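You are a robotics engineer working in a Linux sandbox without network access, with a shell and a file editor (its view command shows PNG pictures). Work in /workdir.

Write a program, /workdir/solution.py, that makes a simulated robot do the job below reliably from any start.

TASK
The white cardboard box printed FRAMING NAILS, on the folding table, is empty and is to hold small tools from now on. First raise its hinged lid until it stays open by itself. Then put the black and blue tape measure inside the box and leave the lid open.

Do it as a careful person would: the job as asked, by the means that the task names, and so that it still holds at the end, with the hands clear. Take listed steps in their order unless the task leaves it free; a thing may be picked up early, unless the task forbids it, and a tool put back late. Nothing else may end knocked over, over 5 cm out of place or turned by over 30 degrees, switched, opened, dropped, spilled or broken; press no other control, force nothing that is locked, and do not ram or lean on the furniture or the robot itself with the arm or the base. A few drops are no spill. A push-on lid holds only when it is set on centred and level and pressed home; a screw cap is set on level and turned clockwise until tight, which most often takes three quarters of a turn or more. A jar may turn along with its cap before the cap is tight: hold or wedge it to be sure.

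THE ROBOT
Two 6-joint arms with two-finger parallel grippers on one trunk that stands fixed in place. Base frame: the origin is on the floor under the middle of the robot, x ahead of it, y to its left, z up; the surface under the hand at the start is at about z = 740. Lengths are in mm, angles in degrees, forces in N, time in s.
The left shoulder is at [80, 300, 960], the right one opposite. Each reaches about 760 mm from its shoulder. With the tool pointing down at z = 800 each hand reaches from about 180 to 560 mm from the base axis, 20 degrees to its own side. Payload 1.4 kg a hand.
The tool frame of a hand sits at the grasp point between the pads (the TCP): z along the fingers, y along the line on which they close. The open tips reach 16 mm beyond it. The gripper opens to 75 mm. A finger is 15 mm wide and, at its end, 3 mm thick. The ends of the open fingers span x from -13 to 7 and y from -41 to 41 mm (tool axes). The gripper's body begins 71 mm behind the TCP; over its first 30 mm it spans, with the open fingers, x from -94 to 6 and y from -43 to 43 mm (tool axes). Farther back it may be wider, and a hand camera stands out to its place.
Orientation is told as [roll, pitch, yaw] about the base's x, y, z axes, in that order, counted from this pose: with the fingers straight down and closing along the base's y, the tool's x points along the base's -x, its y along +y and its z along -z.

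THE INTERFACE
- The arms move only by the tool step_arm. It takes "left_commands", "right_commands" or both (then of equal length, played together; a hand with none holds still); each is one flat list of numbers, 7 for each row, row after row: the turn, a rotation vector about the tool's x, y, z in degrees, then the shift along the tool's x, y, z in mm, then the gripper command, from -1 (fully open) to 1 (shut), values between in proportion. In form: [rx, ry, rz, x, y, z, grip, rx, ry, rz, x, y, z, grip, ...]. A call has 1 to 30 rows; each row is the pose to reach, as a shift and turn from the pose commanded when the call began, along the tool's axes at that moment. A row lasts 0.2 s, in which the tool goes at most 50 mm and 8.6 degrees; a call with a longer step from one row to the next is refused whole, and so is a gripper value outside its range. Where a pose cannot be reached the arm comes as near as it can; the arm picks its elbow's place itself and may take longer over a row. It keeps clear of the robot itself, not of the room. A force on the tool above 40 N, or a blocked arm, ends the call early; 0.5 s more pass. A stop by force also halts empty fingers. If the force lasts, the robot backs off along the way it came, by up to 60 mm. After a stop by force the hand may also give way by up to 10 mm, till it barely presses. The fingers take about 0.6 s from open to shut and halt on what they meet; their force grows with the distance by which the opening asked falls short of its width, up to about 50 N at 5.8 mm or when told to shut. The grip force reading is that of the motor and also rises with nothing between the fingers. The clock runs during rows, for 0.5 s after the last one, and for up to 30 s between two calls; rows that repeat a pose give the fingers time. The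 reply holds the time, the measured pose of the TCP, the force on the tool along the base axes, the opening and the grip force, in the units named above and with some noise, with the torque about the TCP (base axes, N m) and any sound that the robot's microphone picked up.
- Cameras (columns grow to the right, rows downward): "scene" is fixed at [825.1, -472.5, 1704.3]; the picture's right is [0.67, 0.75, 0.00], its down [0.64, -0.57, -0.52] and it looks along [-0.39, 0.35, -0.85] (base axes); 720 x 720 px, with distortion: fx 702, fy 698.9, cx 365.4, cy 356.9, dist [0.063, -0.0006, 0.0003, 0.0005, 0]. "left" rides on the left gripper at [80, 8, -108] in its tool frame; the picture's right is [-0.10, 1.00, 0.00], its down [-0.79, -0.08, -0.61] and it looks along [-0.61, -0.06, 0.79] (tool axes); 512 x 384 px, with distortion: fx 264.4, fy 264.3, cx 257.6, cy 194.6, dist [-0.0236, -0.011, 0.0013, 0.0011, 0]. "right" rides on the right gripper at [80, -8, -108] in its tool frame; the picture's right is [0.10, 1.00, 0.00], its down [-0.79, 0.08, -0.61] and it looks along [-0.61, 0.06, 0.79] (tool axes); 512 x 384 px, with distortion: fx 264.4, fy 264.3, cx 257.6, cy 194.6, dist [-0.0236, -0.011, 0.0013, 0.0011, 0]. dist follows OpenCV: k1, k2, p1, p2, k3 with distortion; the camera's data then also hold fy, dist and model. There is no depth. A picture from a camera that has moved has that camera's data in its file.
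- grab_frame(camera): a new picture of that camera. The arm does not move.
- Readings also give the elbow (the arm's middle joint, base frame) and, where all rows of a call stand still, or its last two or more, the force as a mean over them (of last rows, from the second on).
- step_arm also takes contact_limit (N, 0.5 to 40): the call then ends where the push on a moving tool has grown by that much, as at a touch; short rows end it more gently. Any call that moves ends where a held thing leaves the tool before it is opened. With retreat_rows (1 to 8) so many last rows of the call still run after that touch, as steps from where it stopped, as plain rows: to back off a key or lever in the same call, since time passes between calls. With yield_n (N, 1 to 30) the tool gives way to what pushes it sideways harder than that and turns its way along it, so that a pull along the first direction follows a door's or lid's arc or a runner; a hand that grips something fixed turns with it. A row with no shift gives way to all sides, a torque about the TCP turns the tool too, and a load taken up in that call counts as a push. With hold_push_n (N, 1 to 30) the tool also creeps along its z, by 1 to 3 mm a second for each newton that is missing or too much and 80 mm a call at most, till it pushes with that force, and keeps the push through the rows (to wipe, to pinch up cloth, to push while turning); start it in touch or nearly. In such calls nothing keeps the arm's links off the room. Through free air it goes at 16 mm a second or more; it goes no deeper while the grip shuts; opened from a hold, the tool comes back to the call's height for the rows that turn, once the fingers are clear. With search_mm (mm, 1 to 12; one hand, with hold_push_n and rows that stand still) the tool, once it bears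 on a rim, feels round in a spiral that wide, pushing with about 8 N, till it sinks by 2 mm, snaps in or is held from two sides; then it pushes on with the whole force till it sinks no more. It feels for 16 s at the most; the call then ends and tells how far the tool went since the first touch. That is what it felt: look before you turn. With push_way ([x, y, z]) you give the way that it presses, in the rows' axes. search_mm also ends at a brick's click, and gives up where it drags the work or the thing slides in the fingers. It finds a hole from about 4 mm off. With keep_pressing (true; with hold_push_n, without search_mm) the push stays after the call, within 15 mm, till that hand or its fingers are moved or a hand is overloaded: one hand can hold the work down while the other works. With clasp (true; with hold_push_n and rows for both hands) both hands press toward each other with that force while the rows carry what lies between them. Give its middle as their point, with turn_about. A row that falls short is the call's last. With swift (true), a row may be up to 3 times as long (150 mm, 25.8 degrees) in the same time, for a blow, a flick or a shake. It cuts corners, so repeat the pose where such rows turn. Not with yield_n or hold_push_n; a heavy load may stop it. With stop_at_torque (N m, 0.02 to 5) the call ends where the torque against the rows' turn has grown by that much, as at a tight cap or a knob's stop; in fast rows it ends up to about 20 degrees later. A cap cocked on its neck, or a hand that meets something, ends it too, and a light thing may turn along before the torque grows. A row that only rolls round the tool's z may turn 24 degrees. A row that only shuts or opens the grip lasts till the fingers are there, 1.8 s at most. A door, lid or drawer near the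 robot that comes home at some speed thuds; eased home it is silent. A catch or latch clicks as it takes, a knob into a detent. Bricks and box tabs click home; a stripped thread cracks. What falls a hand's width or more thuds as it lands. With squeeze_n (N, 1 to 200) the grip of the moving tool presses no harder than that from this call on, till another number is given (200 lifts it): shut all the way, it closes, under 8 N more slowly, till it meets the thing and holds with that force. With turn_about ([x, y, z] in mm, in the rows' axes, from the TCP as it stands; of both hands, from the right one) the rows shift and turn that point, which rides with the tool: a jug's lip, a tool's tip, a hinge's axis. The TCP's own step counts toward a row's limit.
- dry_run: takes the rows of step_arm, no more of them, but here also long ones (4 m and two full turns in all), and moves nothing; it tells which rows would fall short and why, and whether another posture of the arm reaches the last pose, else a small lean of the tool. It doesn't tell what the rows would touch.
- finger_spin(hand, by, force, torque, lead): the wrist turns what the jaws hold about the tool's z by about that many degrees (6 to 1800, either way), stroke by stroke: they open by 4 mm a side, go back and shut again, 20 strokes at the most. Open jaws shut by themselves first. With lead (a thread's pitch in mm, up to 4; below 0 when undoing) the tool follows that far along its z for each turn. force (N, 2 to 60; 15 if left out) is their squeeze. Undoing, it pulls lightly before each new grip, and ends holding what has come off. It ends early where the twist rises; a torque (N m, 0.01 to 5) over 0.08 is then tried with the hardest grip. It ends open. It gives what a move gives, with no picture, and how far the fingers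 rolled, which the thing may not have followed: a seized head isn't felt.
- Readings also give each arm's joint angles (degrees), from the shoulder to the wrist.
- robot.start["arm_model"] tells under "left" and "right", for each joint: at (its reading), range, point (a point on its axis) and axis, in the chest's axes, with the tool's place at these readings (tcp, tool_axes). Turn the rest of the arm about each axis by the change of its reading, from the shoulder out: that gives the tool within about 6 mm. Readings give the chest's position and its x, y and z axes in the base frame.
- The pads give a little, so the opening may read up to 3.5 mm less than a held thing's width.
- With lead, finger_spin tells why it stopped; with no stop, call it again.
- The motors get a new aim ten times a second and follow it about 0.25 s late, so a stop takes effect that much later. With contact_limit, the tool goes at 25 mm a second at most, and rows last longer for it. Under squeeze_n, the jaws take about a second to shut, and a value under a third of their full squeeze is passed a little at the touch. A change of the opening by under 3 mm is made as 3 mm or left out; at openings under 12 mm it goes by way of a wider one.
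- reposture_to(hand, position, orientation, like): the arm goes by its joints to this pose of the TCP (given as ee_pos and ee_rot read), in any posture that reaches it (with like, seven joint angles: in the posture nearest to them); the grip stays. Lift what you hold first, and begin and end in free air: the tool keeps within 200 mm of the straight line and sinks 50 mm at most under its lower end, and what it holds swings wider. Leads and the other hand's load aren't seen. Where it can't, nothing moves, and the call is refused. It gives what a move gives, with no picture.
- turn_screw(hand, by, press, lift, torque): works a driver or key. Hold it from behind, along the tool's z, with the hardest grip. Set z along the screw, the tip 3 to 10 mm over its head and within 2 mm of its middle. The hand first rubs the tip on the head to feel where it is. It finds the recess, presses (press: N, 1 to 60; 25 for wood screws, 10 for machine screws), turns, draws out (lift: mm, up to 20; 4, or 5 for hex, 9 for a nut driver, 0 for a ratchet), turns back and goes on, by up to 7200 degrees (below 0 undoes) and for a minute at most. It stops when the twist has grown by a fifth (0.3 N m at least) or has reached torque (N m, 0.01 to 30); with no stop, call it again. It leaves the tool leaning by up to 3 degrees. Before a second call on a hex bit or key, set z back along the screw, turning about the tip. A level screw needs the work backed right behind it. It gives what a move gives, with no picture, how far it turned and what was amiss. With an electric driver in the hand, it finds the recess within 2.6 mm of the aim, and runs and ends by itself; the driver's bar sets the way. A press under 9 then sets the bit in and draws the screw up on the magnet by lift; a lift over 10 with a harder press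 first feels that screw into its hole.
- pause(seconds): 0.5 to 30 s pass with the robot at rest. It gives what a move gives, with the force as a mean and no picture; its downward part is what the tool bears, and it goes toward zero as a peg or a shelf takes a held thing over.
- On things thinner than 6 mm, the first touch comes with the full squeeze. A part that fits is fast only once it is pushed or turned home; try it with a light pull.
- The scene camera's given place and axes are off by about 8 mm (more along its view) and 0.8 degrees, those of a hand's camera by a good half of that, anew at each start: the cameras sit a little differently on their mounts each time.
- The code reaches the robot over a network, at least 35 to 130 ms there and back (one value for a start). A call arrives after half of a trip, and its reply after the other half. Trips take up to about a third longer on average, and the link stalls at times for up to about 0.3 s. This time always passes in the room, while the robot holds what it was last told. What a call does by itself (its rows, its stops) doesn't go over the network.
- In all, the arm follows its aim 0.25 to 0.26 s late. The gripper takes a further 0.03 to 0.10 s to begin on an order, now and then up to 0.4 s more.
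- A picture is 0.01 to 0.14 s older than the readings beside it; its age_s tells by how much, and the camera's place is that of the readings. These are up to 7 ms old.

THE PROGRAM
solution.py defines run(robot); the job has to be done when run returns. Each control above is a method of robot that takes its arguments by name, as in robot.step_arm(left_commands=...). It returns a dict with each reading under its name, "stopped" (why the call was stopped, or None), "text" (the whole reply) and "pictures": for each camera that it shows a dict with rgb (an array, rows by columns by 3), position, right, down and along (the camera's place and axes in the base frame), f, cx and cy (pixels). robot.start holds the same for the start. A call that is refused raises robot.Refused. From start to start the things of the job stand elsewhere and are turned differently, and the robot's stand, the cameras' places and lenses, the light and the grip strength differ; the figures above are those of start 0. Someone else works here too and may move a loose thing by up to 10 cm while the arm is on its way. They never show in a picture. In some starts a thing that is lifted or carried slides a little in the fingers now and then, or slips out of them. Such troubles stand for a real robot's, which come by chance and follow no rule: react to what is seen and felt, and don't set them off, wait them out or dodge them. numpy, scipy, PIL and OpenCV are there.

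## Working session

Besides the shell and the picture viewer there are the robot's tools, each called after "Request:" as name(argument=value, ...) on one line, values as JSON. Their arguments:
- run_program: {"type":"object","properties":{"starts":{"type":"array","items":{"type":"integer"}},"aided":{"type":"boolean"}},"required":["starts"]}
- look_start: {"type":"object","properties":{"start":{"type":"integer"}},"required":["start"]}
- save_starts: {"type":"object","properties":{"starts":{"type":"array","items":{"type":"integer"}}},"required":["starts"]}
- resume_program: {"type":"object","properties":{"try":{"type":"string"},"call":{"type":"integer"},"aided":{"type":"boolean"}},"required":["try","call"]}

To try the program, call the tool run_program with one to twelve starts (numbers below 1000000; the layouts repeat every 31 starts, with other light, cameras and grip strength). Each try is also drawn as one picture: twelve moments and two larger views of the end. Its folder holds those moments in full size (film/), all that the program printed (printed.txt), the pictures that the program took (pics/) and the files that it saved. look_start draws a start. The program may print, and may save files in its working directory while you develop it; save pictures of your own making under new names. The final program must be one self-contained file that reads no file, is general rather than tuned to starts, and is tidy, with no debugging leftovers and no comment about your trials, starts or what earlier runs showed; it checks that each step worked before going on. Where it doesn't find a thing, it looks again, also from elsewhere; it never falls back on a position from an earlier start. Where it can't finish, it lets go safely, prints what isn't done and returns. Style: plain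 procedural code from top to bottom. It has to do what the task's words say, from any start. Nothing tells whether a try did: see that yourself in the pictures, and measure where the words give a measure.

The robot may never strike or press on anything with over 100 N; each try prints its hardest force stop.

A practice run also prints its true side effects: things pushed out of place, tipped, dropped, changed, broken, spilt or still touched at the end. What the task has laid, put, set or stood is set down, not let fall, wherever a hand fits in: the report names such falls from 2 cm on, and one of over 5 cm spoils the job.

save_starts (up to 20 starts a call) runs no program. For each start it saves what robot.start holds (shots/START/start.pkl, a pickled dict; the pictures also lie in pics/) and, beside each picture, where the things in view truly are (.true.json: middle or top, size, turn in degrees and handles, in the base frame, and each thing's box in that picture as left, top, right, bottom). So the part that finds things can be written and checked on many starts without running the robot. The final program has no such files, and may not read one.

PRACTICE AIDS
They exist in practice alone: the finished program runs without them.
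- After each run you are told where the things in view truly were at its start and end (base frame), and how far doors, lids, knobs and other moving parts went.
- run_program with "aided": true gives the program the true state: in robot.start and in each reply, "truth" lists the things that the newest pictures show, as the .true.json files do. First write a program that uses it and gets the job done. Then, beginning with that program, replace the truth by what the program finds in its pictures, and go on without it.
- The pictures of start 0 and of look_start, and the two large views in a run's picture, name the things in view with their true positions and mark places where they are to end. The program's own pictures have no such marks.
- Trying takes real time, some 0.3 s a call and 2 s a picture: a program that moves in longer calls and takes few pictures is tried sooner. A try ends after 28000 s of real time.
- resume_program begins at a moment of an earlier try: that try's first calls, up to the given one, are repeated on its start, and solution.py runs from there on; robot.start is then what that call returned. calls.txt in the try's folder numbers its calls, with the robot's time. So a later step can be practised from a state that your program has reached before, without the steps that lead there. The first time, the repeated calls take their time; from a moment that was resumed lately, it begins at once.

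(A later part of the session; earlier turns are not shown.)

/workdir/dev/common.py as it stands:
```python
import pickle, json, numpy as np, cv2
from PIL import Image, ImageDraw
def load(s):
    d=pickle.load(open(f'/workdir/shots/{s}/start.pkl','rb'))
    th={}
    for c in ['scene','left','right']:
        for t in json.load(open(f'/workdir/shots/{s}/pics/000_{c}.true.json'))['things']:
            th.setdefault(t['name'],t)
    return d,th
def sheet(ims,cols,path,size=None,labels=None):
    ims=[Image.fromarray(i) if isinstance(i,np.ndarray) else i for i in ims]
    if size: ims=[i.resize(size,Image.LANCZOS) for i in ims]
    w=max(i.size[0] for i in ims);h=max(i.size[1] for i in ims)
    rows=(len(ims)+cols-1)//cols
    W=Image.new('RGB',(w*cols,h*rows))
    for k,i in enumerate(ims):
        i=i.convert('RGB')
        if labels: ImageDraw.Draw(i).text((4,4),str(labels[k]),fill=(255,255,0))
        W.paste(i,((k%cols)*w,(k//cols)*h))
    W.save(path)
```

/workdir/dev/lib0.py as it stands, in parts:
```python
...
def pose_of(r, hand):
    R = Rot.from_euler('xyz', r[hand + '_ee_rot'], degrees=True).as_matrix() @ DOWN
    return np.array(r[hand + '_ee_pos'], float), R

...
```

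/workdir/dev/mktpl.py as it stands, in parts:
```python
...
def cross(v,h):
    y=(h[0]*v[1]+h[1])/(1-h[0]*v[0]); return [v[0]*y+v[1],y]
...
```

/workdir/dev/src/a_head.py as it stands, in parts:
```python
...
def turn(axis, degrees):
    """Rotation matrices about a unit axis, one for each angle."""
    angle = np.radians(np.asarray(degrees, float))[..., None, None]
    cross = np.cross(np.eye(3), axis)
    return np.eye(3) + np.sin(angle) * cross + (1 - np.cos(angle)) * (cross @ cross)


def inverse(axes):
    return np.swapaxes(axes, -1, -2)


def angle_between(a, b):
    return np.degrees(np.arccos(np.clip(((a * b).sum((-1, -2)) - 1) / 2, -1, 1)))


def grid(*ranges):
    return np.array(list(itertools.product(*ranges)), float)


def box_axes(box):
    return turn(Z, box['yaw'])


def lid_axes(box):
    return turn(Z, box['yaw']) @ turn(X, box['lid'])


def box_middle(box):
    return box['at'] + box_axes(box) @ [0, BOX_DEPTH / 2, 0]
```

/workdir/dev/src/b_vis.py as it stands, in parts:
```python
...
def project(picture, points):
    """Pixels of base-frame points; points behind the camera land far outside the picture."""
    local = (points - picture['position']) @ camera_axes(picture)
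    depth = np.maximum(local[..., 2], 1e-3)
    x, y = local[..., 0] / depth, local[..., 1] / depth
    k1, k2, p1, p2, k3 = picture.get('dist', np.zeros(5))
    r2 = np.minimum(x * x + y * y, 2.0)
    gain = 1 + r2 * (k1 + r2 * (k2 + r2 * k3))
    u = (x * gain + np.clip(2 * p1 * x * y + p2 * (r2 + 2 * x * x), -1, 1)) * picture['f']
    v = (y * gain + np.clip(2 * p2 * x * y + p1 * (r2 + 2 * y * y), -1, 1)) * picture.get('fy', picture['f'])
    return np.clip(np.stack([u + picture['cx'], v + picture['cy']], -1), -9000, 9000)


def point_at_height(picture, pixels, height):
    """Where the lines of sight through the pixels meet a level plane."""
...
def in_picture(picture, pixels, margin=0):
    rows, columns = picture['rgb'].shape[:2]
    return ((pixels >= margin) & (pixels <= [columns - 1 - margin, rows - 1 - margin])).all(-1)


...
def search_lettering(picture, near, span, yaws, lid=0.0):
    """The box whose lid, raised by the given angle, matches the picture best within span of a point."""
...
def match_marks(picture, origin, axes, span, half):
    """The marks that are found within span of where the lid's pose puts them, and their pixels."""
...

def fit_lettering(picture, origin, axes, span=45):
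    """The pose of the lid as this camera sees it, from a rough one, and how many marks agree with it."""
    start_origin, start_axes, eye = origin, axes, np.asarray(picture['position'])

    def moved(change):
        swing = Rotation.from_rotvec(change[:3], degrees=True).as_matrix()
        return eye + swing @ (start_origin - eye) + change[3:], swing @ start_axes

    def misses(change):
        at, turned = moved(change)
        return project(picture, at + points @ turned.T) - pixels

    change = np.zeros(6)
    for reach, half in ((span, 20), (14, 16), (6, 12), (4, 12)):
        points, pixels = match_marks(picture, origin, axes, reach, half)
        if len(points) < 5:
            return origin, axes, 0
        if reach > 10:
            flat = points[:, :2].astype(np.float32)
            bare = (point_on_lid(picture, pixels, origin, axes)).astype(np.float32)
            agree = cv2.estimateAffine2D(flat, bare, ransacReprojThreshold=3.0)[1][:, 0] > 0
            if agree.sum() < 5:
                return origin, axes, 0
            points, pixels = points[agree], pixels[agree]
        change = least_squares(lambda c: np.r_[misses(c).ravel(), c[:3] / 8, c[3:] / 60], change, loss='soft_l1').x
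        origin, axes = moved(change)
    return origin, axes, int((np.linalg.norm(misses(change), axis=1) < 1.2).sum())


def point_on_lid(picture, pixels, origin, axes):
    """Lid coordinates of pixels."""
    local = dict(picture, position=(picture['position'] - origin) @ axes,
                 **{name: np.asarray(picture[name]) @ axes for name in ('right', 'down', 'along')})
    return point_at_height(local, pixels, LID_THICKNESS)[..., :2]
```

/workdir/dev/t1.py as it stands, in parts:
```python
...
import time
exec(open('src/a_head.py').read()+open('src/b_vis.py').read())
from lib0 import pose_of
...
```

```bash
cd /workdir/dev; cat > src/d_plan.py <<'E'

# ---------------------------------------------------------------- the arms

DOWN = np.diag([-1.0, 1.0, -1.0])
SHOULDERS = {'left': np.array([60.0, 300.0, 960.0]), 'right': np.array([60.0, -300.0, 960.0])}
SHOULDER_OFFSET, UPPER_ARM, FOREARM, WRIST_LINK, FOREARM_CRANK = 20.0, 264.0, 252.3, 73.8, 13.8
WRIST_CENTRE = np.array([-43.2, 0.0, -166.8])
JOINT_LOW = np.array([-140, -88, 2, -88, -88, -118])
JOINT_HIGH = np.array([140, 118, 175, 88, 88, 118])
FULL_OPENING = 75.0
FINGERTIP = np.array([0.0, 0.0, 16.0])

# Balls (x, y, z, radius) that cover the hand, in the tool frame; a finger's y counts from its pad.
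FINGER_BALLS = np.array([[-2, 1, 10, 7], [-7, 2, -2, 11], [-6, 6, -19, 12], [-25, 3, -17, 10], [-9, 12, -40, 16],
                         [-38, 10, -39, 14], [-9, 16, -56, 16], [-45, 16, -57, 16], [-78, 16, -55, 16]], float)
BODY_BALLS = np.array([[-17, 26, -78, 23], [-17, -26, -78, 23], [-70, 26, -78, 25], [-70, -26, -78, 25],
                       [-43, 0, -105, 33], [-43, 0, -140, 32], [-43, 0, -170, 34],
                       [5, 0, -118, 10], [25, 0, -118, 10], [45, 0, -118, 10], [65, 0, -119, 11], [92, 0, -121, 23]], float)
FINGER_COUNT = 2 * len(FINGER_BALLS)
CAMERA_BALLS = slice(FINGER_COUNT + 8, FINGER_COUNT + len(BODY_BALLS))
WRIST_BALLS = slice(FINGER_COUNT + len(BODY_BALLS), FINGER_COUNT + len(BODY_BALLS) + 5)


def joints_for(hand, position, axes):
    """Joint angles for tool poses, and how many degrees of room the tightest joint has left."""
    wrist = position + axes @ WRIST_CENTRE - SHOULDERS[hand]
    swing = np.arctan2(wrist[..., 1], wrist[..., 0])
    local = inverse(turn(Z, np.degrees(swing))) @ axes
    side = np.arcsin(np.clip(local[..., 1, 2], -1, 1))
    pitch = np.arctan2(local[..., 0, 2], local[..., 2, 2]) % (2 * np.pi)
    roll = np.arctan2(local[..., 1, 0], local[..., 1, 1])
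    out = np.hypot(wrist[..., 0], wrist[..., 1]) - SHOULDER_OFFSET - WRIST_LINK * np.sin(pitch)
    up = wrist[..., 2] - WRIST_LINK * np.cos(pitch)
    bend = np.arccos(np.clip((out ** 2 + up ** 2 - UPPER_ARM ** 2 - FOREARM ** 2) / (2 * UPPER_ARM * FOREARM), -1, 1))
    lean = np.arctan2(out, up) - np.arctan2(FOREARM * np.sin(bend), UPPER_ARM + FOREARM * np.cos(bend))
    joints = np.degrees(np.stack([swing, lean, bend, pitch - lean - bend, side, roll], -1))
    joints += [0, 0, FOREARM_CRANK, -FOREARM_CRANK, 0, 0]
    stretch_left = (UPPER_ARM + FOREARM - np.hypot(out, up)) / 2
    return joints, np.minimum(np.minimum(joints - JOINT_LOW, JOINT_HIGH - joints).min(-1), stretch_left)


def arm_frames(hand, joints):
    """The tool's pose at the joint angles, and the centres of balls that cover the arm behind the hand."""
    swing = turn(Z, joints[..., 0])
    pitches = np.cumsum(joints[..., 1:4], -1) - [0, FOREARM_CRANK, 0]
    upper, fore, link = (swing @ turn(Y, pitches[..., k]) for k in range(3))
    shoulder = SHOULDERS[hand] + SHOULDER_OFFSET * swing[..., 0]
    elbow = shoulder + UPPER_ARM * upper[..., 2]
    knuckle = elbow + FOREARM * fore[..., 2]
    wrist = knuckle + WRIST_LINK * link[..., 2]
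    axes = link @ turn(-X, joints[..., 4]) @ turn(Z, joints[..., 5])
    centres = [wrist - 62 * link[..., 0], knuckle] + [knuckle + (elbow - knuckle) * k / 5 for k in range(1, 6)]
    return wrist - axes @ WRIST_CENTRE, axes, np.stack(centres, -2)


def arm_balls(hand, joints, opening, held=()):
    """Centres and radii of balls that cover the fingers, the hand, the arm and what is held, in that order."""
    position, axes, arm = arm_frames(hand, joints)
    finger = FINGER_BALLS + [0, opening / 2, 0, 0]
    tool = np.vstack([finger, finger * [1, -1, 1, 1], BODY_BALLS, np.reshape(held, (-1, 4))])
    centres = position[..., None, :] + tool[:, :3] @ inverse(axes)
    cut = FINGER_COUNT + len(BODY_BALLS)
    return (np.concatenate([centres[..., :cut, :], arm, centres[..., cut:, :]], -2),
            np.r_[tool[:cut, 3], 38, 48, np.full(5, 44), tool[cut:, 3]])


# ---------------------------------------------------------------- what is in the way

def block(middle, half, axes=np.eye(3), rounding=0.0):
    return np.asarray(middle, float), axes, np.asarray(half, float), rounding


def wall_blocks(box):
    axes, low = box_axes(box), -BOX_HEIGHT / 2
    ends = [block(box['at'] + axes @ [x, BOX_DEPTH / 2, low], [1.5, BOX_DEPTH / 2, -low], axes)
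            for x in (1.5 - BOX_HALF_LENGTH, BOX_HALF_LENGTH - 1.5)]
    return ends + [block(box['at'] + axes @ [0, y, low], [BOX_HALF_LENGTH, 1.5, -low], axes) for y in (1.5, BOX_DEPTH - 1.5)]


def lid_blocks(box):
    axes = lid_axes(box)
    return [block(box['at'] + axes @ [0, reach / 2, 1], [half, reach / 2, 1], axes)
            for half, reach in ((BOX_HALF_LENGTH, BOX_DEPTH), (TAB_HALF_WIDTH, TAB_END))]


def tape_blocks(tape):
    return [block(tape['at'], TAPE_HALF - 10, tape['axes'], 10)] if tape else []


def room_blocks(world, hand):
    """The robot's stand, its other arm and the tall things on the table."""
    other = HANDS[1 - HANDS.index(hand)]
    centres, radii = arm_balls(other, joints_for(other, *world['pose'][other])[0], FULL_OPENING)
    coarse = [4, 13, FINGER_COUNT + 4, CAMERA_BALLS.stop - 1, WRIST_BALLS.start, WRIST_BALLS.start + 1, -4, -2]
    stand = [block([0, 0, 865], [125, 420, 30]), block([0, 0, 1200], [0, 0, 400], rounding=35)]
    return stand + [block(centres[k], [0, 0, 0], rounding=radii[k] + 35) for k in coarse] + world['tall']


def gaps(centres, radii, blocks):
    """How far each ball is from the nearest block."""
    nearest = np.full(centres.shape[:-1], 1e3)
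    for middle, axes, half, rounding in blocks:
        outside = np.maximum(np.abs((centres - middle) @ axes) - half, 0)
        nearest = np.minimum(nearest, np.sqrt(np.einsum('...i,...i', outside, outside)) - rounding)
    return nearest - radii


def clearance(centres, radii, blocks, skip_fingers=False):
    """The least gap between an arm and the blocks, the low things on the table, or its own camera."""
    gap = gaps(centres, radii, blocks)
    hand = slice(FINGER_COUNT, WRIST_BALLS.stop)
    gap[..., hand] = np.minimum(gap[..., hand], centres[..., hand, 2] - radii[hand] - TABLE - LOW_CLUTTER)
    between = np.linalg.norm(centres[..., CAMERA_BALLS, None, :] - centres[..., None, WRIST_BALLS, :], axis=-1)
    own = (between - radii[CAMERA_BALLS, None] - radii[WRIST_BALLS]).min((-1, -2))
    return np.minimum(gap[..., FINGER_COUNT if skip_fingers else 0:].min(-1), 3 * own)


LOW_CLUTTER = 30.0


def shortfall(value, least, plenty):
    """A cost that is 0 where the value is plenty, 1 where it is just enough, and rises steeply below that."""
    lack = np.maximum(plenty - value, 0) / (plenty - least)
    return lack ** 2 + 100 * (lack > 1)


def plan_way(world, hand, goal, opening, blocks, held=()):
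    """Joint angles along a way from the hand's present pose to the goal that keeps clear, or None."""
    start = joints_for(hand, *world['pose'][hand])[0]
    chance = np.random.default_rng(0)
    scatter = chance.normal(size=(400, 2, 6)) * np.linspace(0, 1, 400)[:, None, None] * [22, 22, 22, 30, 25, 25]
    along = chance.uniform(0, 0.4, (400, 2, 1)) * [[1], [-1]] + [[0], [1]]
    vias = np.clip(start + (goal - start) * along + scatter, JOINT_LOW + [8, 8, 35, 8, 8, 8], JOINT_HIGH - 8)
    corners = np.concatenate([np.tile(start, (400, 1, 1)), vias, np.tile(goal, (400, 1, 1))], 1)
    share = np.linspace(0, 1, 12, endpoint=False)[:, None]
    ways = (corners[:, :-1, None] * (1 - share) + corners[:, 1:, None] * share).reshape(400, -1, 6)
    ways = np.concatenate([ways, corners[:, -1:]], 1)
    centres, radii = arm_balls(hand, ways, opening, held)
    gap = np.minimum(clearance(centres, radii, blocks), (centres[..., 2] - radii).min(-1) - TABLE - LOW_CLUTTER)
    travelled = np.cumsum(np.linalg.norm(np.diff(centres, axis=1, prepend=centres[:, :1]), axis=-1).max(-1), 1)
    left = travelled[:, -1:] - travelled
    wanted = np.minimum(60, np.minimum(gap[:, :1] + 0.4 * travelled, gap[:, -1:] + 0.4 * left))
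    cost = travelled[:, -1] / 400 + (np.maximum(wanted - gap, 0).max(1) / 15) ** 2
    cost += 100 * (gap < np.minimum(wanted - 4, 15)).any(1)
    return ways[cost.argmin()] if cost.min() < 100 else None


# ---------------------------------------------------------------- planning the lid

def shut_finger_skin():
    """Points on the outside of the shut fingers, from their tip."""
    back = np.arange(0, 75, 2.0)
    flare = np.interp(back, [0, 6, 16, 43, 56, 61], [-9, -13, -22, -43, -65, -90])
    half = np.interp(back, [0, 11, 35, 56, 66], [3, 8, 16, 25, 30])
    return np.array([[x, side * y, -b] for b, f, h in zip(back, flare, half) for side in (1, -1)
                     for x, y in ((6, h), (6, h / 3), ((6 + f) / 2, h), (f, 0.6 * h))])


SKIN = shut_finger_skin()


def depth_under_lid(axes, reach, aside=0.0):
    """How far under the lid the fingertip is when the fingers touch it; axes and reach are the lid's."""
    skin = SKIN @ inverse(axes)
    x, y = np.abs(skin[..., 0] + aside), skin[..., 1] + reach[..., None]
    under = ((x < TAB_HALF_WIDTH) & (y < TAB_END)) | ((x < BOX_HALF_LENGTH) & (y < BOX_DEPTH))
    return np.where(under, skin[..., 2], -100).max(-1)


def hooking_ways(box):
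    """Ways to raise the lid with the shut fingertips under its tab, in the box's frame.

    Gives the tool's axes, its places (outside, under the tab, along the arc, backed off), the lid's
    angle at each place, and a cost that grows where the finger is steep or has little hold.
    """
    heading, tilt, roll = grid(range(-90, 91, 10), range(30, 81, 10), range(-180, 180, 10)).T
    axes = turn(Z, heading - 90) @ turn(-Y, tilt) @ DOWN @ turn(Z, roll)
    skin = SKIN @ inverse(axes)
    first = BOX_DEPTH + 1 - np.where(skin[..., 2] < 45, skin[..., 1], 100).min(-1)

    def reach(angle):
        return first + (145 - first) * np.clip((angle - 30) / 40, 0, 1)

    on_lid, start = turn(X, box['lid']).T @ axes, reach(box['lid'])
    depth = depth_under_lid(on_lid, start)
    slope = np.hypot((depth - depth_under_lid(on_lid, start + 8)) / 8,
                     (depth_under_lid(on_lid, start, 6) - depth_under_lid(on_lid, start, -6)) / 12)
    hold = sum(depth_under_lid(on_lid, start + miss) > -50 for miss in range(1, 15))
    cost = shortfall(-slope, -1.8, -0.5) + shortfall(-depth, -40, -15) + shortfall(hold, 9, 13)
    axes, first, cost = axes[cost < 100], first[cost < 100], cost[cost < 100]
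    angles = np.linspace(box['lid'], LID_AIM, int(np.ceil((LID_AIM - box['lid']) / 9)) + 1)
    arc = [np.c_[0 * first, reach(a), -depth_under_lid(turn(X, a).T @ axes, reach(a))] @ turn(X, a).T for a in angles]
    under = arc[0] - 10 * turn(X, angles[0])[:, 2]
    tips = [under + 25 * turn(X, angles[0])[:, 1], under] + arc + [arc[-1] - 45 * turn(X, LID_AIM)[:, 2]]
    return axes, np.stack(tips, 1) - (axes @ FINGERTIP)[:, None], np.r_[angles[0], angles[0], angles, LID_AIM], cost


def marks_in_view(world, hand, position, axes, box):
    """How well the hand's camera, with the fingers shut, would see the lettering from these poses."""
    camera = world['mount'][hand]
    lid = lid_axes(box)
    points = (box['at'] + MARK_POINTS @ lid.T - position[..., None, :]) @ axes
    rays = points - camera['position']
    rays /= np.linalg.norm(rays, axis=-1, keepdims=True)
    seen = in_picture(camera, project(camera, points), 30)
    for ball in np.vstack([FINGER_BALLS, FINGER_BALLS * [1, -1, 1, 1], BODY_BALLS[:4]]):
        seen &= np.linalg.norm(np.cross(rays, ball[:3] - camera['position']), axis=-1) > ball[3] + 4
    facing = -np.einsum('...mi,...i->...m', rays, lid[:, 2] @ axes)
    return (seen * np.clip((facing - 0.3) / 0.3, 0, 1)).sum(-1)


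def plan_look_at_lid(world, hand, outside, axes, blocks):
    """A pose near the start of the hooking from which the hand's camera reads the lettering well."""
    box = world['box']
    up, back, inward, dip = grid((50, 80, 110, 140), (0, 40, 80), (0, 40, 80), (0, 15, 30)).T
    lid = lid_axes(box)
    level = np.cross(axes[:, 2], -Z)
    looks = turn(level / np.linalg.norm(level), dip) @ axes
    places = outside + up[:, None] * Z - back[:, None] * axes[:, 2] - inward[:, None] * lid[:, 1]
    joints, room = joints_for(hand, places, looks)
    cost = 3 * shortfall(marks_in_view(world, hand, places, looks, box), 10, 45) + shortfall(room, 5, 12)
    cost += shortfall(clearance(*arm_balls(hand, joints, 0), blocks), 20, 40)
    cost += np.linalg.norm(places - outside, axis=1) / 150 + dip / 40
    return cost.min(), (places[cost.argmin()], looks[cost.argmin()])


def plan_lid(world):
    """The hand, the pose to look from and the way of the tool that raise the lid best, or None."""
    box = world['box']
    axes, places, angles, cost = hooking_ways(box)
    tool_axes, tool_places = box_axes(box) @ axes, box['at'] + places @ box_axes(box).T
    plans = []
    for hand in HANDS:
        joints, room = joints_for(hand, tool_places, np.repeat(tool_axes[:, None], len(angles), 1))
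        good = np.flatnonzero(room.min(1) > 5)
        centres, radii = arm_balls(hand, joints[good], 0)
        around = room_blocks(world, hand) + tape_blocks(world['tape'])
        near_box = np.min([clearance(centres[:, k], radii, wall_blocks(box) + lid_blocks(dict(box, lid=angle)), True)
                           for k, angle in enumerate(angles)], 0)
        total = cost[good] + shortfall(room[good].min(1), 5, 16) + 2 * shortfall(near_box, 8, 30)
        total += 2 * shortfall(clearance(centres, radii, around).min(1), 15, 60)
        for k in np.argsort(total)[:8]:
            way = good[k]
            look_cost, look = plan_look_at_lid(world, hand, tool_places[way, 0], tool_axes[way],
                                               around + wall_blocks(box) + lid_blocks(box))
            plans.append({'cost': total[k] + look_cost, 'hand': hand, 'look': look, 'axes': axes[way],
                          'places': places[way], 'angles': angles[:],
                          'dbg': (cost[way], room[way].min(), near_box[k], clearance(centres[k], radii, around).min(), look_cost)})
    best = min(plans, key=lambda plan: plan['cost'], default=None)
    return best if best and best['cost'] < 100 else None

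E
cat > src/c_tape.py <<'E'
TAPE_HALF = np.array([36.0, 16.0, 33.5])
E
cat > harness.py <<'E'
from common import *
import time,glob
exec(''.join(open(f).read() for f in sorted(glob.glob('/workdir/dev/src/[a-e]_*.py'))))
from lib0 import pose_of
def truebox(th,lid=0):
    l=th['framing nail box lid']; piv=np.array(l['pivot']); out=np.array(l['handles'][0])-piv; ax=l['axis']
    return {'at':piv,'yaw':np.degrees(np.arctan2(ax[1],ax[0])),'lid':lid}
def clutter(th):
    # true clutter, completed from the fixed furniture layout
    ref=load(0)[1]; extra=load(16)[1]; e21=load(21)[1]
    def T(t): 
        M=np.eye(4); M[:3,:3]=turn(Z,t['yaw']); M[:3,3]=t['centre']; return M
    allt={n:(T(t),t['size']) for n,t in ref.items() if 'size' in t}
    for src,via in ((extra,'blue water beaker'),(e21,'black tool case')):
        G=T(ref[via])@np.linalg.inv(T(src[via]))
        for n,t in src.items():
            if 'size' in t and n not in allt: allt[n]=(G@T(t),t['size'])
    via=[n for n in ('hammer','blue water beaker','black tool case') if n in th][0]
    G=T(th[via])@np.linalg.inv(allt[via][0]); out={}
    for n,(M,sz) in allt.items():
        if n in('tape measure','framing nail box') or 'screw'==n[-5:]: continue
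        M=G@M; h=np.array(sz)/2
        if n=='black tool case': M[2,3]+=15; h[2]+=15
        out[n]=block(M[:3,3],[0,0,h[2]-20],rounding=55) if 'beaker' in n else block(M[:3,3],h,M[:3,:3])
    return out
def mount(d,h):
    p,R=pose_of(d,h); pic=d['pictures'][h]
    return dict(pic,position=(pic['position']-p)@R,**{n:pic[n]@R for n in('right','down','along')})
def trueworld(s):
    d,th=load(s); t=th['tape measure']; cl=clutter(th)
    w={'box':truebox(th),'tape':{'at':np.array(t['centre']),'axes':turn(Z,t['yaw'])},'tall':[cl['blue water beaker']],'mount':{h:mount(d,h) for h in HANDS},
       'pose':{h:arm_frames(h,np.array([sw,-25,115,55,0,0.]))[:2] for h,sw in (('left',45),('right',-45))}}
    return w,cl,d,th
E
cat > t2.py <<'E'
from harness import *
for s in range(31):
    w,cl,d,th=trueworld(s); t=time.time(); p=plan_lid(w); t=time.time()-t
    if not p: print(s,'NONE'); continue
    B=box_axes(w['box']); A=B@p['axes']; P=w['box']['at']+p['places']@B.T
    q,_=joints_for(p['hand'],P,np.repeat(A[None],len(P),0)); c,r=arm_balls(p['hand'],q,0)
    near=min((gaps(c,r,[b]).min().round(),n) for n,b in cl.items())
    z=p['axes'][:,2]
    print(s,p['hand'],'%.1fs cost %.1f'%(t,p['cost']),np.round(p['dbg'],1),'head %.0f tilt %.0f'%(np.degrees(np.arctan2(z[0],-z[1])),np.degrees(np.arccos(-z[2]))),'x',p['axes'][:,0].round(1),'marks %.0f'%marks_in_view(w,p['hand'],*p['look'],w['box']),(p['look'][0]-P[0]).round(),round(angle_between(p['look'][1],A)),near[0],near[1])
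E
python3 t2.py
```

```text
0 right 0.7s cost 2.8 [ 0.2 14.9 22.8 27.5  1.3] head -60 tilt 60 x [ 0.6 -0.6 -0.4] marks 41 [-33.  73. 110.] 15 -2.0 black tool case
1 right 0.7s cost 2.5 [ 0.4 11.4 26.5 26.5  0.7] head 0 tilt 60 x [-1. -0. -0.] marks 45 [ 41.  20. 100.] 0 74.0 short lag screw tub
2 right 0.7s cost 2.1 [ 0.7 11.3 36.6 39.   0.8] head -10 tilt 50 x [-0.9  0.4 -0.3] marks 45 [ 48.  13. 106.] 0 211.0 black tool case
3 right 0.7s cost 2.1 [ 0.4 21.7 30.9 30.9  0.9] head -20 tilt 60 x [ 1.  -0.3 -0.2] marks 46 [-10.  79. 110.] 0 -38.0 black tool case
4 right 0.7s cost 2.0 [ 0.3 23.7 28.6 28.6  0.7] head -20 tilt 60 x [-0.9  0.4 -0.2] marks 43 [ 33.  36. 100.] 0 101.0 short lag screw tub
5 right 0.7s cost 1.9 [ 0.7 22.1 36.6 39.   0.8] head 10 tilt 50 x [ 0.9  0.4 -0.3] marks 44 [ 25.  43. 106.] 0 95.0 black tool case
6 right 0.7s cost 5.1 [ 0.1  7.2 13.8 16.9  1.5] head -70 tilt 70 x [ 0.4 -0.8 -0.3] marks 37 [-61.  52. 110.] 15 38.0 spirit level
7 right 0.8s cost 2.7 [ 0.8 25.  29.5 29.5  0.9] head 40 tilt 60 x [-0.8 -0.5 -0.3] marks 43 [  6. -80. 110.] 0 35.0 hammer
8 right 0.6s cost 2.7 [ 0.2 32.4 22.8 27.5  1.2] head 60 tilt 60 x [-0.6 -0.6 -0.4] marks 41 [ -1. -80.  80.] 15 53.0 hammer
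9 right 0.6s cost 2.9 [ 0.2 10.4 22.8 27.5  1.2] head 60 tilt 60 x [-0.6 -0.6 -0.4] marks 42 [-38. -71.  80.] 15 89.0 black tool case
10 right 0.7s cost 2.8 [ 0.2 29.6 22.8 27.5  1.3] head -60 tilt 60 x [ 0.6 -0.6 -0.4] marks 41 [-42.  68. 110.] 15 30.0 spirit level
11 left 0.7s cost 4.6 [ 0.1 18.  13.8 16.9  1.6] head 70 tilt 70 x [-0.4 -0.8 -0.3] marks 35 [-49. -63. 110.] 15 27.0 hammer
12 right 0.6s cost 2.8 [ 0.2 30.7 22.8 27.5  1.3] head -60 tilt 60 x [ 0.6 -0.6 -0.4] marks 41 [-26.  76. 110.] 15 1.0 black tool case
13 right 0.7s cost 2.1 [ 0.9 29.8 40.8 40.8  0.8] head -10 tilt 50 x [ 1.  -0.1 -0.1] marks 47 [ -8.  49. 106.] 0 95.0 black tool case
14 right 0.7s cost 2.0 [ 0.4 14.2 30.1 30.1  0.8] head -20 tilt 60 x [-0.8  0.5 -0.3] marks 45 [ 19.  35. 110.] 0 68.0 black tool case
15 right 0.6s cost 2.6 [ 0.7 28.  30.1 30.1  1.1] head 30 tilt 60 x [-0.9 -0.2 -0.4] marks 42 [ 25. -76. 140.] 0 163.0 black tool case
16 left 0.7s cost 2.1 [ 0.9 37.6 40.8 40.8  0.8] head 10 tilt 50 x [-1.  -0.1 -0.1] marks 47 [  8. -50. 106.] 0 86.0 hammer
17 right 0.6s cost 2.2 [ 0.4 12.8 30.9 30.9  0.9] head -20 tilt 60 x [ 1.  -0.3 -0.2] marks 44 [-18.  78. 110.] 0 -13.0 black tool case
18 left 0.6s cost 2.8 [ 0.2 24.  22.8 27.5  1.3] head 60 tilt 60 x [-0.6 -0.6 -0.4] marks 40 [-73. -32. 110.] 15 68.0 hammer
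19 right 0.9s cost 1.9 [ 0.7 31.3 36.6 39.   0.8] head 10 tilt 50 x [ 0.9  0.4 -0.3] marks 44 [ 24.  44. 106.] 0 76.0 black tool case
20 right 0.7s cost 2.1 [ 0.4 21.2 30.9 30.9  0.9] head -20 tilt 60 x [ 1.  -0.3 -0.2] marks 45 [  0.  80. 110.] 0 -35.0 black tool case
21 left 0.9s cost 2.5 [ 0.6 14.5 29.3 29.3  0.9] head 30 tilt 60 x [-0.9 -0.4 -0.2] marks 43 [-33. -73. 110.] 0 172.0 black tool case
22 left 0.8s cost 2.1 [ 0.4 28.  30.9 30.9  0.9] head 20 tilt 60 x [-1.  -0.3 -0.2] marks 45 [-11. -79. 110.] 0 57.0 hammer
23 left 0.6s cost 4.1 [ 0.2  8.7 14.3 27.5  1.4] head 70 tilt 60 x [-0.5 -0.7 -0.4] marks 41 [-86.  -5. 120.] 15 62.0 hammer
24 right 0.7s cost 2.7 [ 0.2 44.2 22.8 25.9  1.2] head 60 tilt 60 x [-0.6 -0.6 -0.4] marks 42 [ 53. -60.  80.] 15 79.0 hammer
25 right 0.8s cost 2.1 [ 0.9 33.6 40.8 40.8  0.8] head -10 tilt 50 x [ 1.  -0.1 -0.1] marks 46 [  8.  49. 106.] 0 5.0 black tool case
26 left 0.6s cost 3.2 [ 0.2  9.9 22.8 27.5  1.4] head 60 tilt 60 x [-0.6 -0.6 -0.4] marks 37 [-69. -10. 100.] 15 54.0 hammer
27 right 0.7s cost 2.0 [ 0.4 28.  30.9 30.9  0.7] head 20 tilt 60 x [-1.  -0.3 -0.2] marks 43 [ 10. -48. 100.] 0 49.0 hammer
28 right 0.8s cost 2.9 [ 0.2 31.9 22.8 24.   1.2] head 60 tilt 60 x [-0.6 -0.6 -0.4] marks 41 [ 14. -79.  80.] 15 108.0 hammer
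29 left 0.9s cost 3.4 [ 0.2 18.3 22.8 17.9  1.2] head -60 tilt 60 x [ 0.6 -0.6 -0.4] marks 42 [80. -4. 80.] 15 189.0 hammer
30 right 0.8s cost 1.9 [ 0.7 17.5 36.6 39.   0.8] head 10 tilt 50 x [ 0.9  0.4 -0.3] marks 45 [ 40.  -2. 110.] 0 124.0 contractor bag box
```

```bash
cd /workdir/dev; python3 - <<'E'
s=open('src/b_vis.py').read()
a=s.index('def fit_lettering'); b=s.index('def point_on_lid')
s=s[:a]+'''def fit_lettering(picture, origin, axes, span):
    """The pose of the lid as this camera sees it, from a rough one, and how many marks agree with it."""
    start_origin, start_axes, eye = origin, axes, np.asarray(picture['position'])

    def moved(change):
        swing = Rotation.from_rotvec(change[:3], degrees=True).as_matrix()
        return eye + swing @ (start_origin - eye) + change[3:], swing @ start_axes

    def misses(change):
        at, turned = moved(change)
        return project(picture, at + points @ turned.T) - pixels

    change = np.zeros(6)
    for reach, half in ((span, 20), (15, 16), (7, 12), (4, 12)):
        points, pixels = match_marks(picture, origin, axes, reach, half)
        if len(points) >= 5 and reach > 10:
            seen = point_on_lid(picture, pixels, origin, axes).astype(np.float32)
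            agree = cv2.estimateAffine2D(points[:, :2].astype(np.float32), seen, ransacReprojThreshold=3.0)[1][:, 0] > 0
            points, pixels = points[agree], pixels[agree]
        if len(points) < 5:
            return 0, origin, axes
        change = least_squares(lambda c: np.r_[misses(c).ravel(), c[:3] / 8, c[3:] / 60], change, loss='soft_l1').x
        origin, axes = moved(change)
    return int((np.linalg.norm(misses(change), axis=1) < 1.2).sum()), origin, axes


def read_lid_from_hand(picture, box):
    """Like fit_lettering, for a hand's camera, whose aim is known only within some degrees."""
    eye, best = np.asarray(picture['position']), (0, None, None)
    for lean in ([0, 0, 0], [4, 0, 0], [-4, 0, 0], [0, 4, 0], [0, -4, 0]):
        swing = Rotation.from_rotvec(lean, degrees=True).as_matrix()
        fit = fit_lettering(picture, eye + swing @ (box['at'] - eye), swing @ lid_axes(box), 40)
        best = max(best, fit, key=lambda f: f[0])
        if best[0] >= 35:
            break
    return best


'''+s[b:]
open('src/b_vis.py','w').write(s)
E
cat > src/e_move.py <<'E'

# ---------------------------------------------------------------- moving

def note(world, reply):
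    """Keep the newest readings."""
    for hand in HANDS:
        if hand + '_ee_pos' in reply:
            axes = Rotation.from_euler('xyz', reply[hand + '_ee_rot'], degrees=True).as_matrix() @ DOWN
            world['pose'][hand] = np.array(reply[hand + '_ee_pos'], float), axes
            world['opening'][hand] = float(reply[hand + '_opening'])
    world['reply'] = reply
    return reply


def snap(world, camera):
    picture = note(world, world['robot'].grab_frame(camera=camera))['pictures'][camera]
    return picture


def move(world, hand, poses, opening, step=25.0, rest=0, **limits):
    """Take the tool through the poses; tells whether it went without a stop."""
    base = last = world['pose'][hand]
    rows = []
    for position, axes in poses:
        twist = Rotation.from_matrix(last[1].T @ axes).as_rotvec(degrees=True)
        count = int(max(np.linalg.norm(position - last[0]) / step, np.linalg.norm(twist) / 8)) + 1
        for share in np.arange(1, count + 1) / count:
            rows.append((last[0] + share * (position - last[0]),
                         last[1] @ Rotation.from_rotvec(share * twist, degrees=True).as_matrix()))
        last = position, axes
    rows += [last] * rest
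    for first in range(0, len(rows), 30):
        commands = []
        for position, axes in rows[first:first + 30]:
            commands += [*Rotation.from_matrix(base[1].T @ axes).as_rotvec(degrees=True),
                         *((position - base[0]) @ base[1]), 1 - 2 * opening / FULL_OPENING]
        reply = note(world, world['robot'].step_arm(**{hand + '_commands': [float(c) for c in commands]}, **limits))
        if reply['stopped']:
            dbg(world, hand, 'STOP ' + str(reply['stopped']))
            return False
        base = position, axes
    return True


def settle(world, hand, pose, opening, within=2.0):
    """Make up for the sag and friction of the joints; tells whether the tool is about at the pose."""
    for _ in range(3):
        if np.linalg.norm(world['pose'][hand][0] - pose[0]) < within or not move(world, hand, [pose], opening):
            break
    return np.linalg.norm(world['pose'][hand][0] - pose[0]) < 10


def travel(world, hand, pose, opening, blocks, held=()):
    """Go to a pose by a way that keeps clear of the blocks; tells whether the tool got there."""
    way = plan_way(world, hand, joints_for(hand, *pose)[0], max(opening, world['opening'][hand]), blocks, held)
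    if way is None:
        dbg(world, hand, 'NO WAY')
        return False
    positions, axes, _ = arm_frames(hand, way)
    effort = np.maximum(np.linalg.norm(np.diff(positions, axis=0), axis=1) / 32, angle_between(axes[1:], axes[:-1]) / 7)
    effort = np.r_[0, np.cumsum(effort + 1e-6)]
    even = np.linspace(0, effort[-1], int(effort[-1]) + 2)[1:]
    positions, axes, _ = arm_frames(hand, np.stack([np.interp(even, effort, angles) for angles in way.T], 1))
    return move(world, hand, zip(positions, axes), opening, 40) and settle(world, hand, pose, opening, 5)


def all_blocks(world, hand):
    box = world['box']
    return room_blocks(world, hand) + tape_blocks(world['tape']) + (wall_blocks(box) + lid_blocks(box) if box else [])


def park(world, hand):
    """Fold the arm away to its own side, where it hides the least from the scene camera."""
    side = np.sign(SHOULDERS[hand][1])
    joints = np.array([[side * swing, -25, 115, 55, 0, 0] for swing in (45, 30, 60, 15, 75, 90)], float)
    centres, radii = arm_balls(hand, joints, FULL_OPENING)
    sights = [box_middle(world['box']) if world['box'] else np.array([450.0, 0, TABLE])]
    sights += [world['tape']['at']] if world['tape'] else []
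    cost = 0.05 * np.arange(len(joints)) + shortfall(clearance(centres, radii, all_blocks(world, hand)), 20, 70)
    for sight in sights:
        ray = (world['eye'] - sight) / np.linalg.norm(world['eye'] - sight)
        aside = (np.linalg.norm(np.cross(centres - sight, ray), axis=-1) - radii).min(-1)
        cost += (np.maximum(170 - aside, 0) / 100) ** 2
    return travel(world, hand, arm_frames(hand, joints[cost.argmin()])[:2], FULL_OPENING, all_blocks(world, hand))

E
cat > dbg.py <<'E'

def thing(world, name):
    for t in world['reply'].get('truth') or []:
        world.setdefault('truth', {})[t['name']] = t
    return world.get('truth', {}).get(name)

def true_box(world):
    l = thing(world, 'framing nail box lid')
    if l: return {'at': np.array(l['pivot']), 'yaw': np.degrees(np.arctan2(l['axis'][1], l['axis'][0])), 'lid': l['now']}

def dbg(world, hand, text):
    b = true_box(world); r = world['reply']; t = thing(world, 'tape measure')
    extra = ''
    if b:
        b0 = world.setdefault('box0', b)
        extra = ' | lid %.0f shift %s %.0f' % (b['lid'], ((b['at'] - b0['at']) @ box_axes(b0)).round(), (b['yaw'] - b0['yaw'] + 180) % 360 - 180)
    if t: extra += ' tape %s %s %s' % (t['centre'], t['yaw'], t['tilt'])
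    print('%5.1f' % r.get('time', 0), hand, text, extra, flush=True)
E
cat > e4.py <<'E'

def run(robot):
    world = {'robot': robot, 'pose': {}, 'opening': {}, 'tall': [], 'box': None, 'tape': None}
    start = note(world, robot.start)
    world['eye'] = np.asarray(start['pictures']['scene']['position'])
    world['mount'] = {}
    for hand in HANDS:
        p, R = world['pose'][hand]; pic = start['pictures'][hand]
        world['mount'][hand] = dict(pic, position=(pic['position'] - p) @ R, **{n: pic[n] @ R for n in ('right', 'down', 'along')})
    def scene_box(pic):
        b = search_lettering(pic, [480, 0], 450, np.arange(0, 360, 5))
        n, o, A = fit_lettering(pic, b['at'], lid_axes(b), 15)
        mid = point_at_height(pic, project(pic, o + A @ [0, 80.5, 2]), 827) - 2 * Z; yaw = np.degrees(np.arctan2(A[1, 0], A[0, 0]))
        return {'at': mid - turn(Z, yaw) @ [0, 80.5, 0], 'yaw': yaw, 'lid': 0.0}
    world['box'] = scene_box(start['pictures']['scene'])
    t = thing(world, 'tape measure'); world['tape'] = {'at': np.array(t['centre']), 'axes': turn(Z, t['yaw'])}
    for hand in HANDS:
        dbg(world, hand, 'park %s' % park(world, hand))
    pics = {}
    for c in ('left', 'right', 'scene'):
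        pics[c] = snap(world, c); thing(world, '')
    pickle.dump({'pictures': pics, 'truth': world['truth'], 'pose': world['pose']}, open('parked.pkl', 'wb'))
    world['box'] = box = scene_box(pics['scene'])
    for n in ('blue water beaker', 'black tool case'):
        t = thing(world, n)
        if t: world['tall'].append(block(np.array(t['centre']) + [0, 0, 15], np.array(t['size']) / 2 + [0, 0, 15], turn(Z, t['yaw'])))
    plan = plan_lid(world); hand = plan['hand']
    z = plan['axes'][:, 2]
    dbg(world, hand, 'plan %.1f head %.0f tilt %.0f %s' % (plan['cost'], np.degrees(np.arctan2(z[0], -z[1])), np.degrees(np.arccos(-z[2])), np.round(plan['dbg'], 1)))
    dbg(world, hand, 'travel %s' % travel(world, hand, plan['look'], 0, all_blocks(world, hand)))
    B = box_axes(box)
    def measure(tag):
        n, o, A = read_lid_from_hand(snap(world, hand), box)
        if n < 5:
            dbg(world, hand, tag + ' no fit'); return
        p, R = world['pose'][hand]
        origin = p - B @ A.T @ (p - o); E = B @ A.T
        tb = true_box(world)
        dbg(world, hand, '%s n=%d dp=%s dr=%s' % (tag, n, (tb['at'] - origin).round(1), Rotation.from_matrix(E).as_rotvec(degrees=True).round(1)))
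        return origin, E
    origin, E = measure('look')
    axes = E.T @ B @ plan['axes']
    way = [(origin + B @ p, axes) for p in plan['places']]
    move(world, hand, [(way[0][0] + 40 * Z, axes)], 0); measure('above')
    move(world, hand, way[:1], 0); settle(world, hand, way[0], 0); measure('outside')
    move(world, hand, way[1:2], 0, 10); dbg(world, hand, 'under err %s' % ((world['pose'][hand][0] - way[1][0]) @ B).round(1))
    for k in range(2, len(way) - 1, 3):
        part = way[k:min(k + 3, len(way) - 1)]
        move(world, hand, part, 0, 14); dbg(world, hand, 'arc %.0f err %s' % (plan['angles'][k + len(part) - 1], ((world['pose'][hand][0] - part[-1][0]) @ B).round(1)))
    move(world, hand, way[-1:], 0); dbg(world, hand, 'off')
    box['lid'] = LID_AIM
    dbg(world, hand, 'park %s' % park(world, hand))
    pic = snap(world, 'scene')
    pickle.dump({'picture': pic, 'truth': world['reply']['truth'], 'box': box}, open('open.pkl', 'wb'))
E
(echo "import pickle"; cat src/[a-e]_*.py dbg.py e4.py) > ../solution.py
```

```text
(no output)
```

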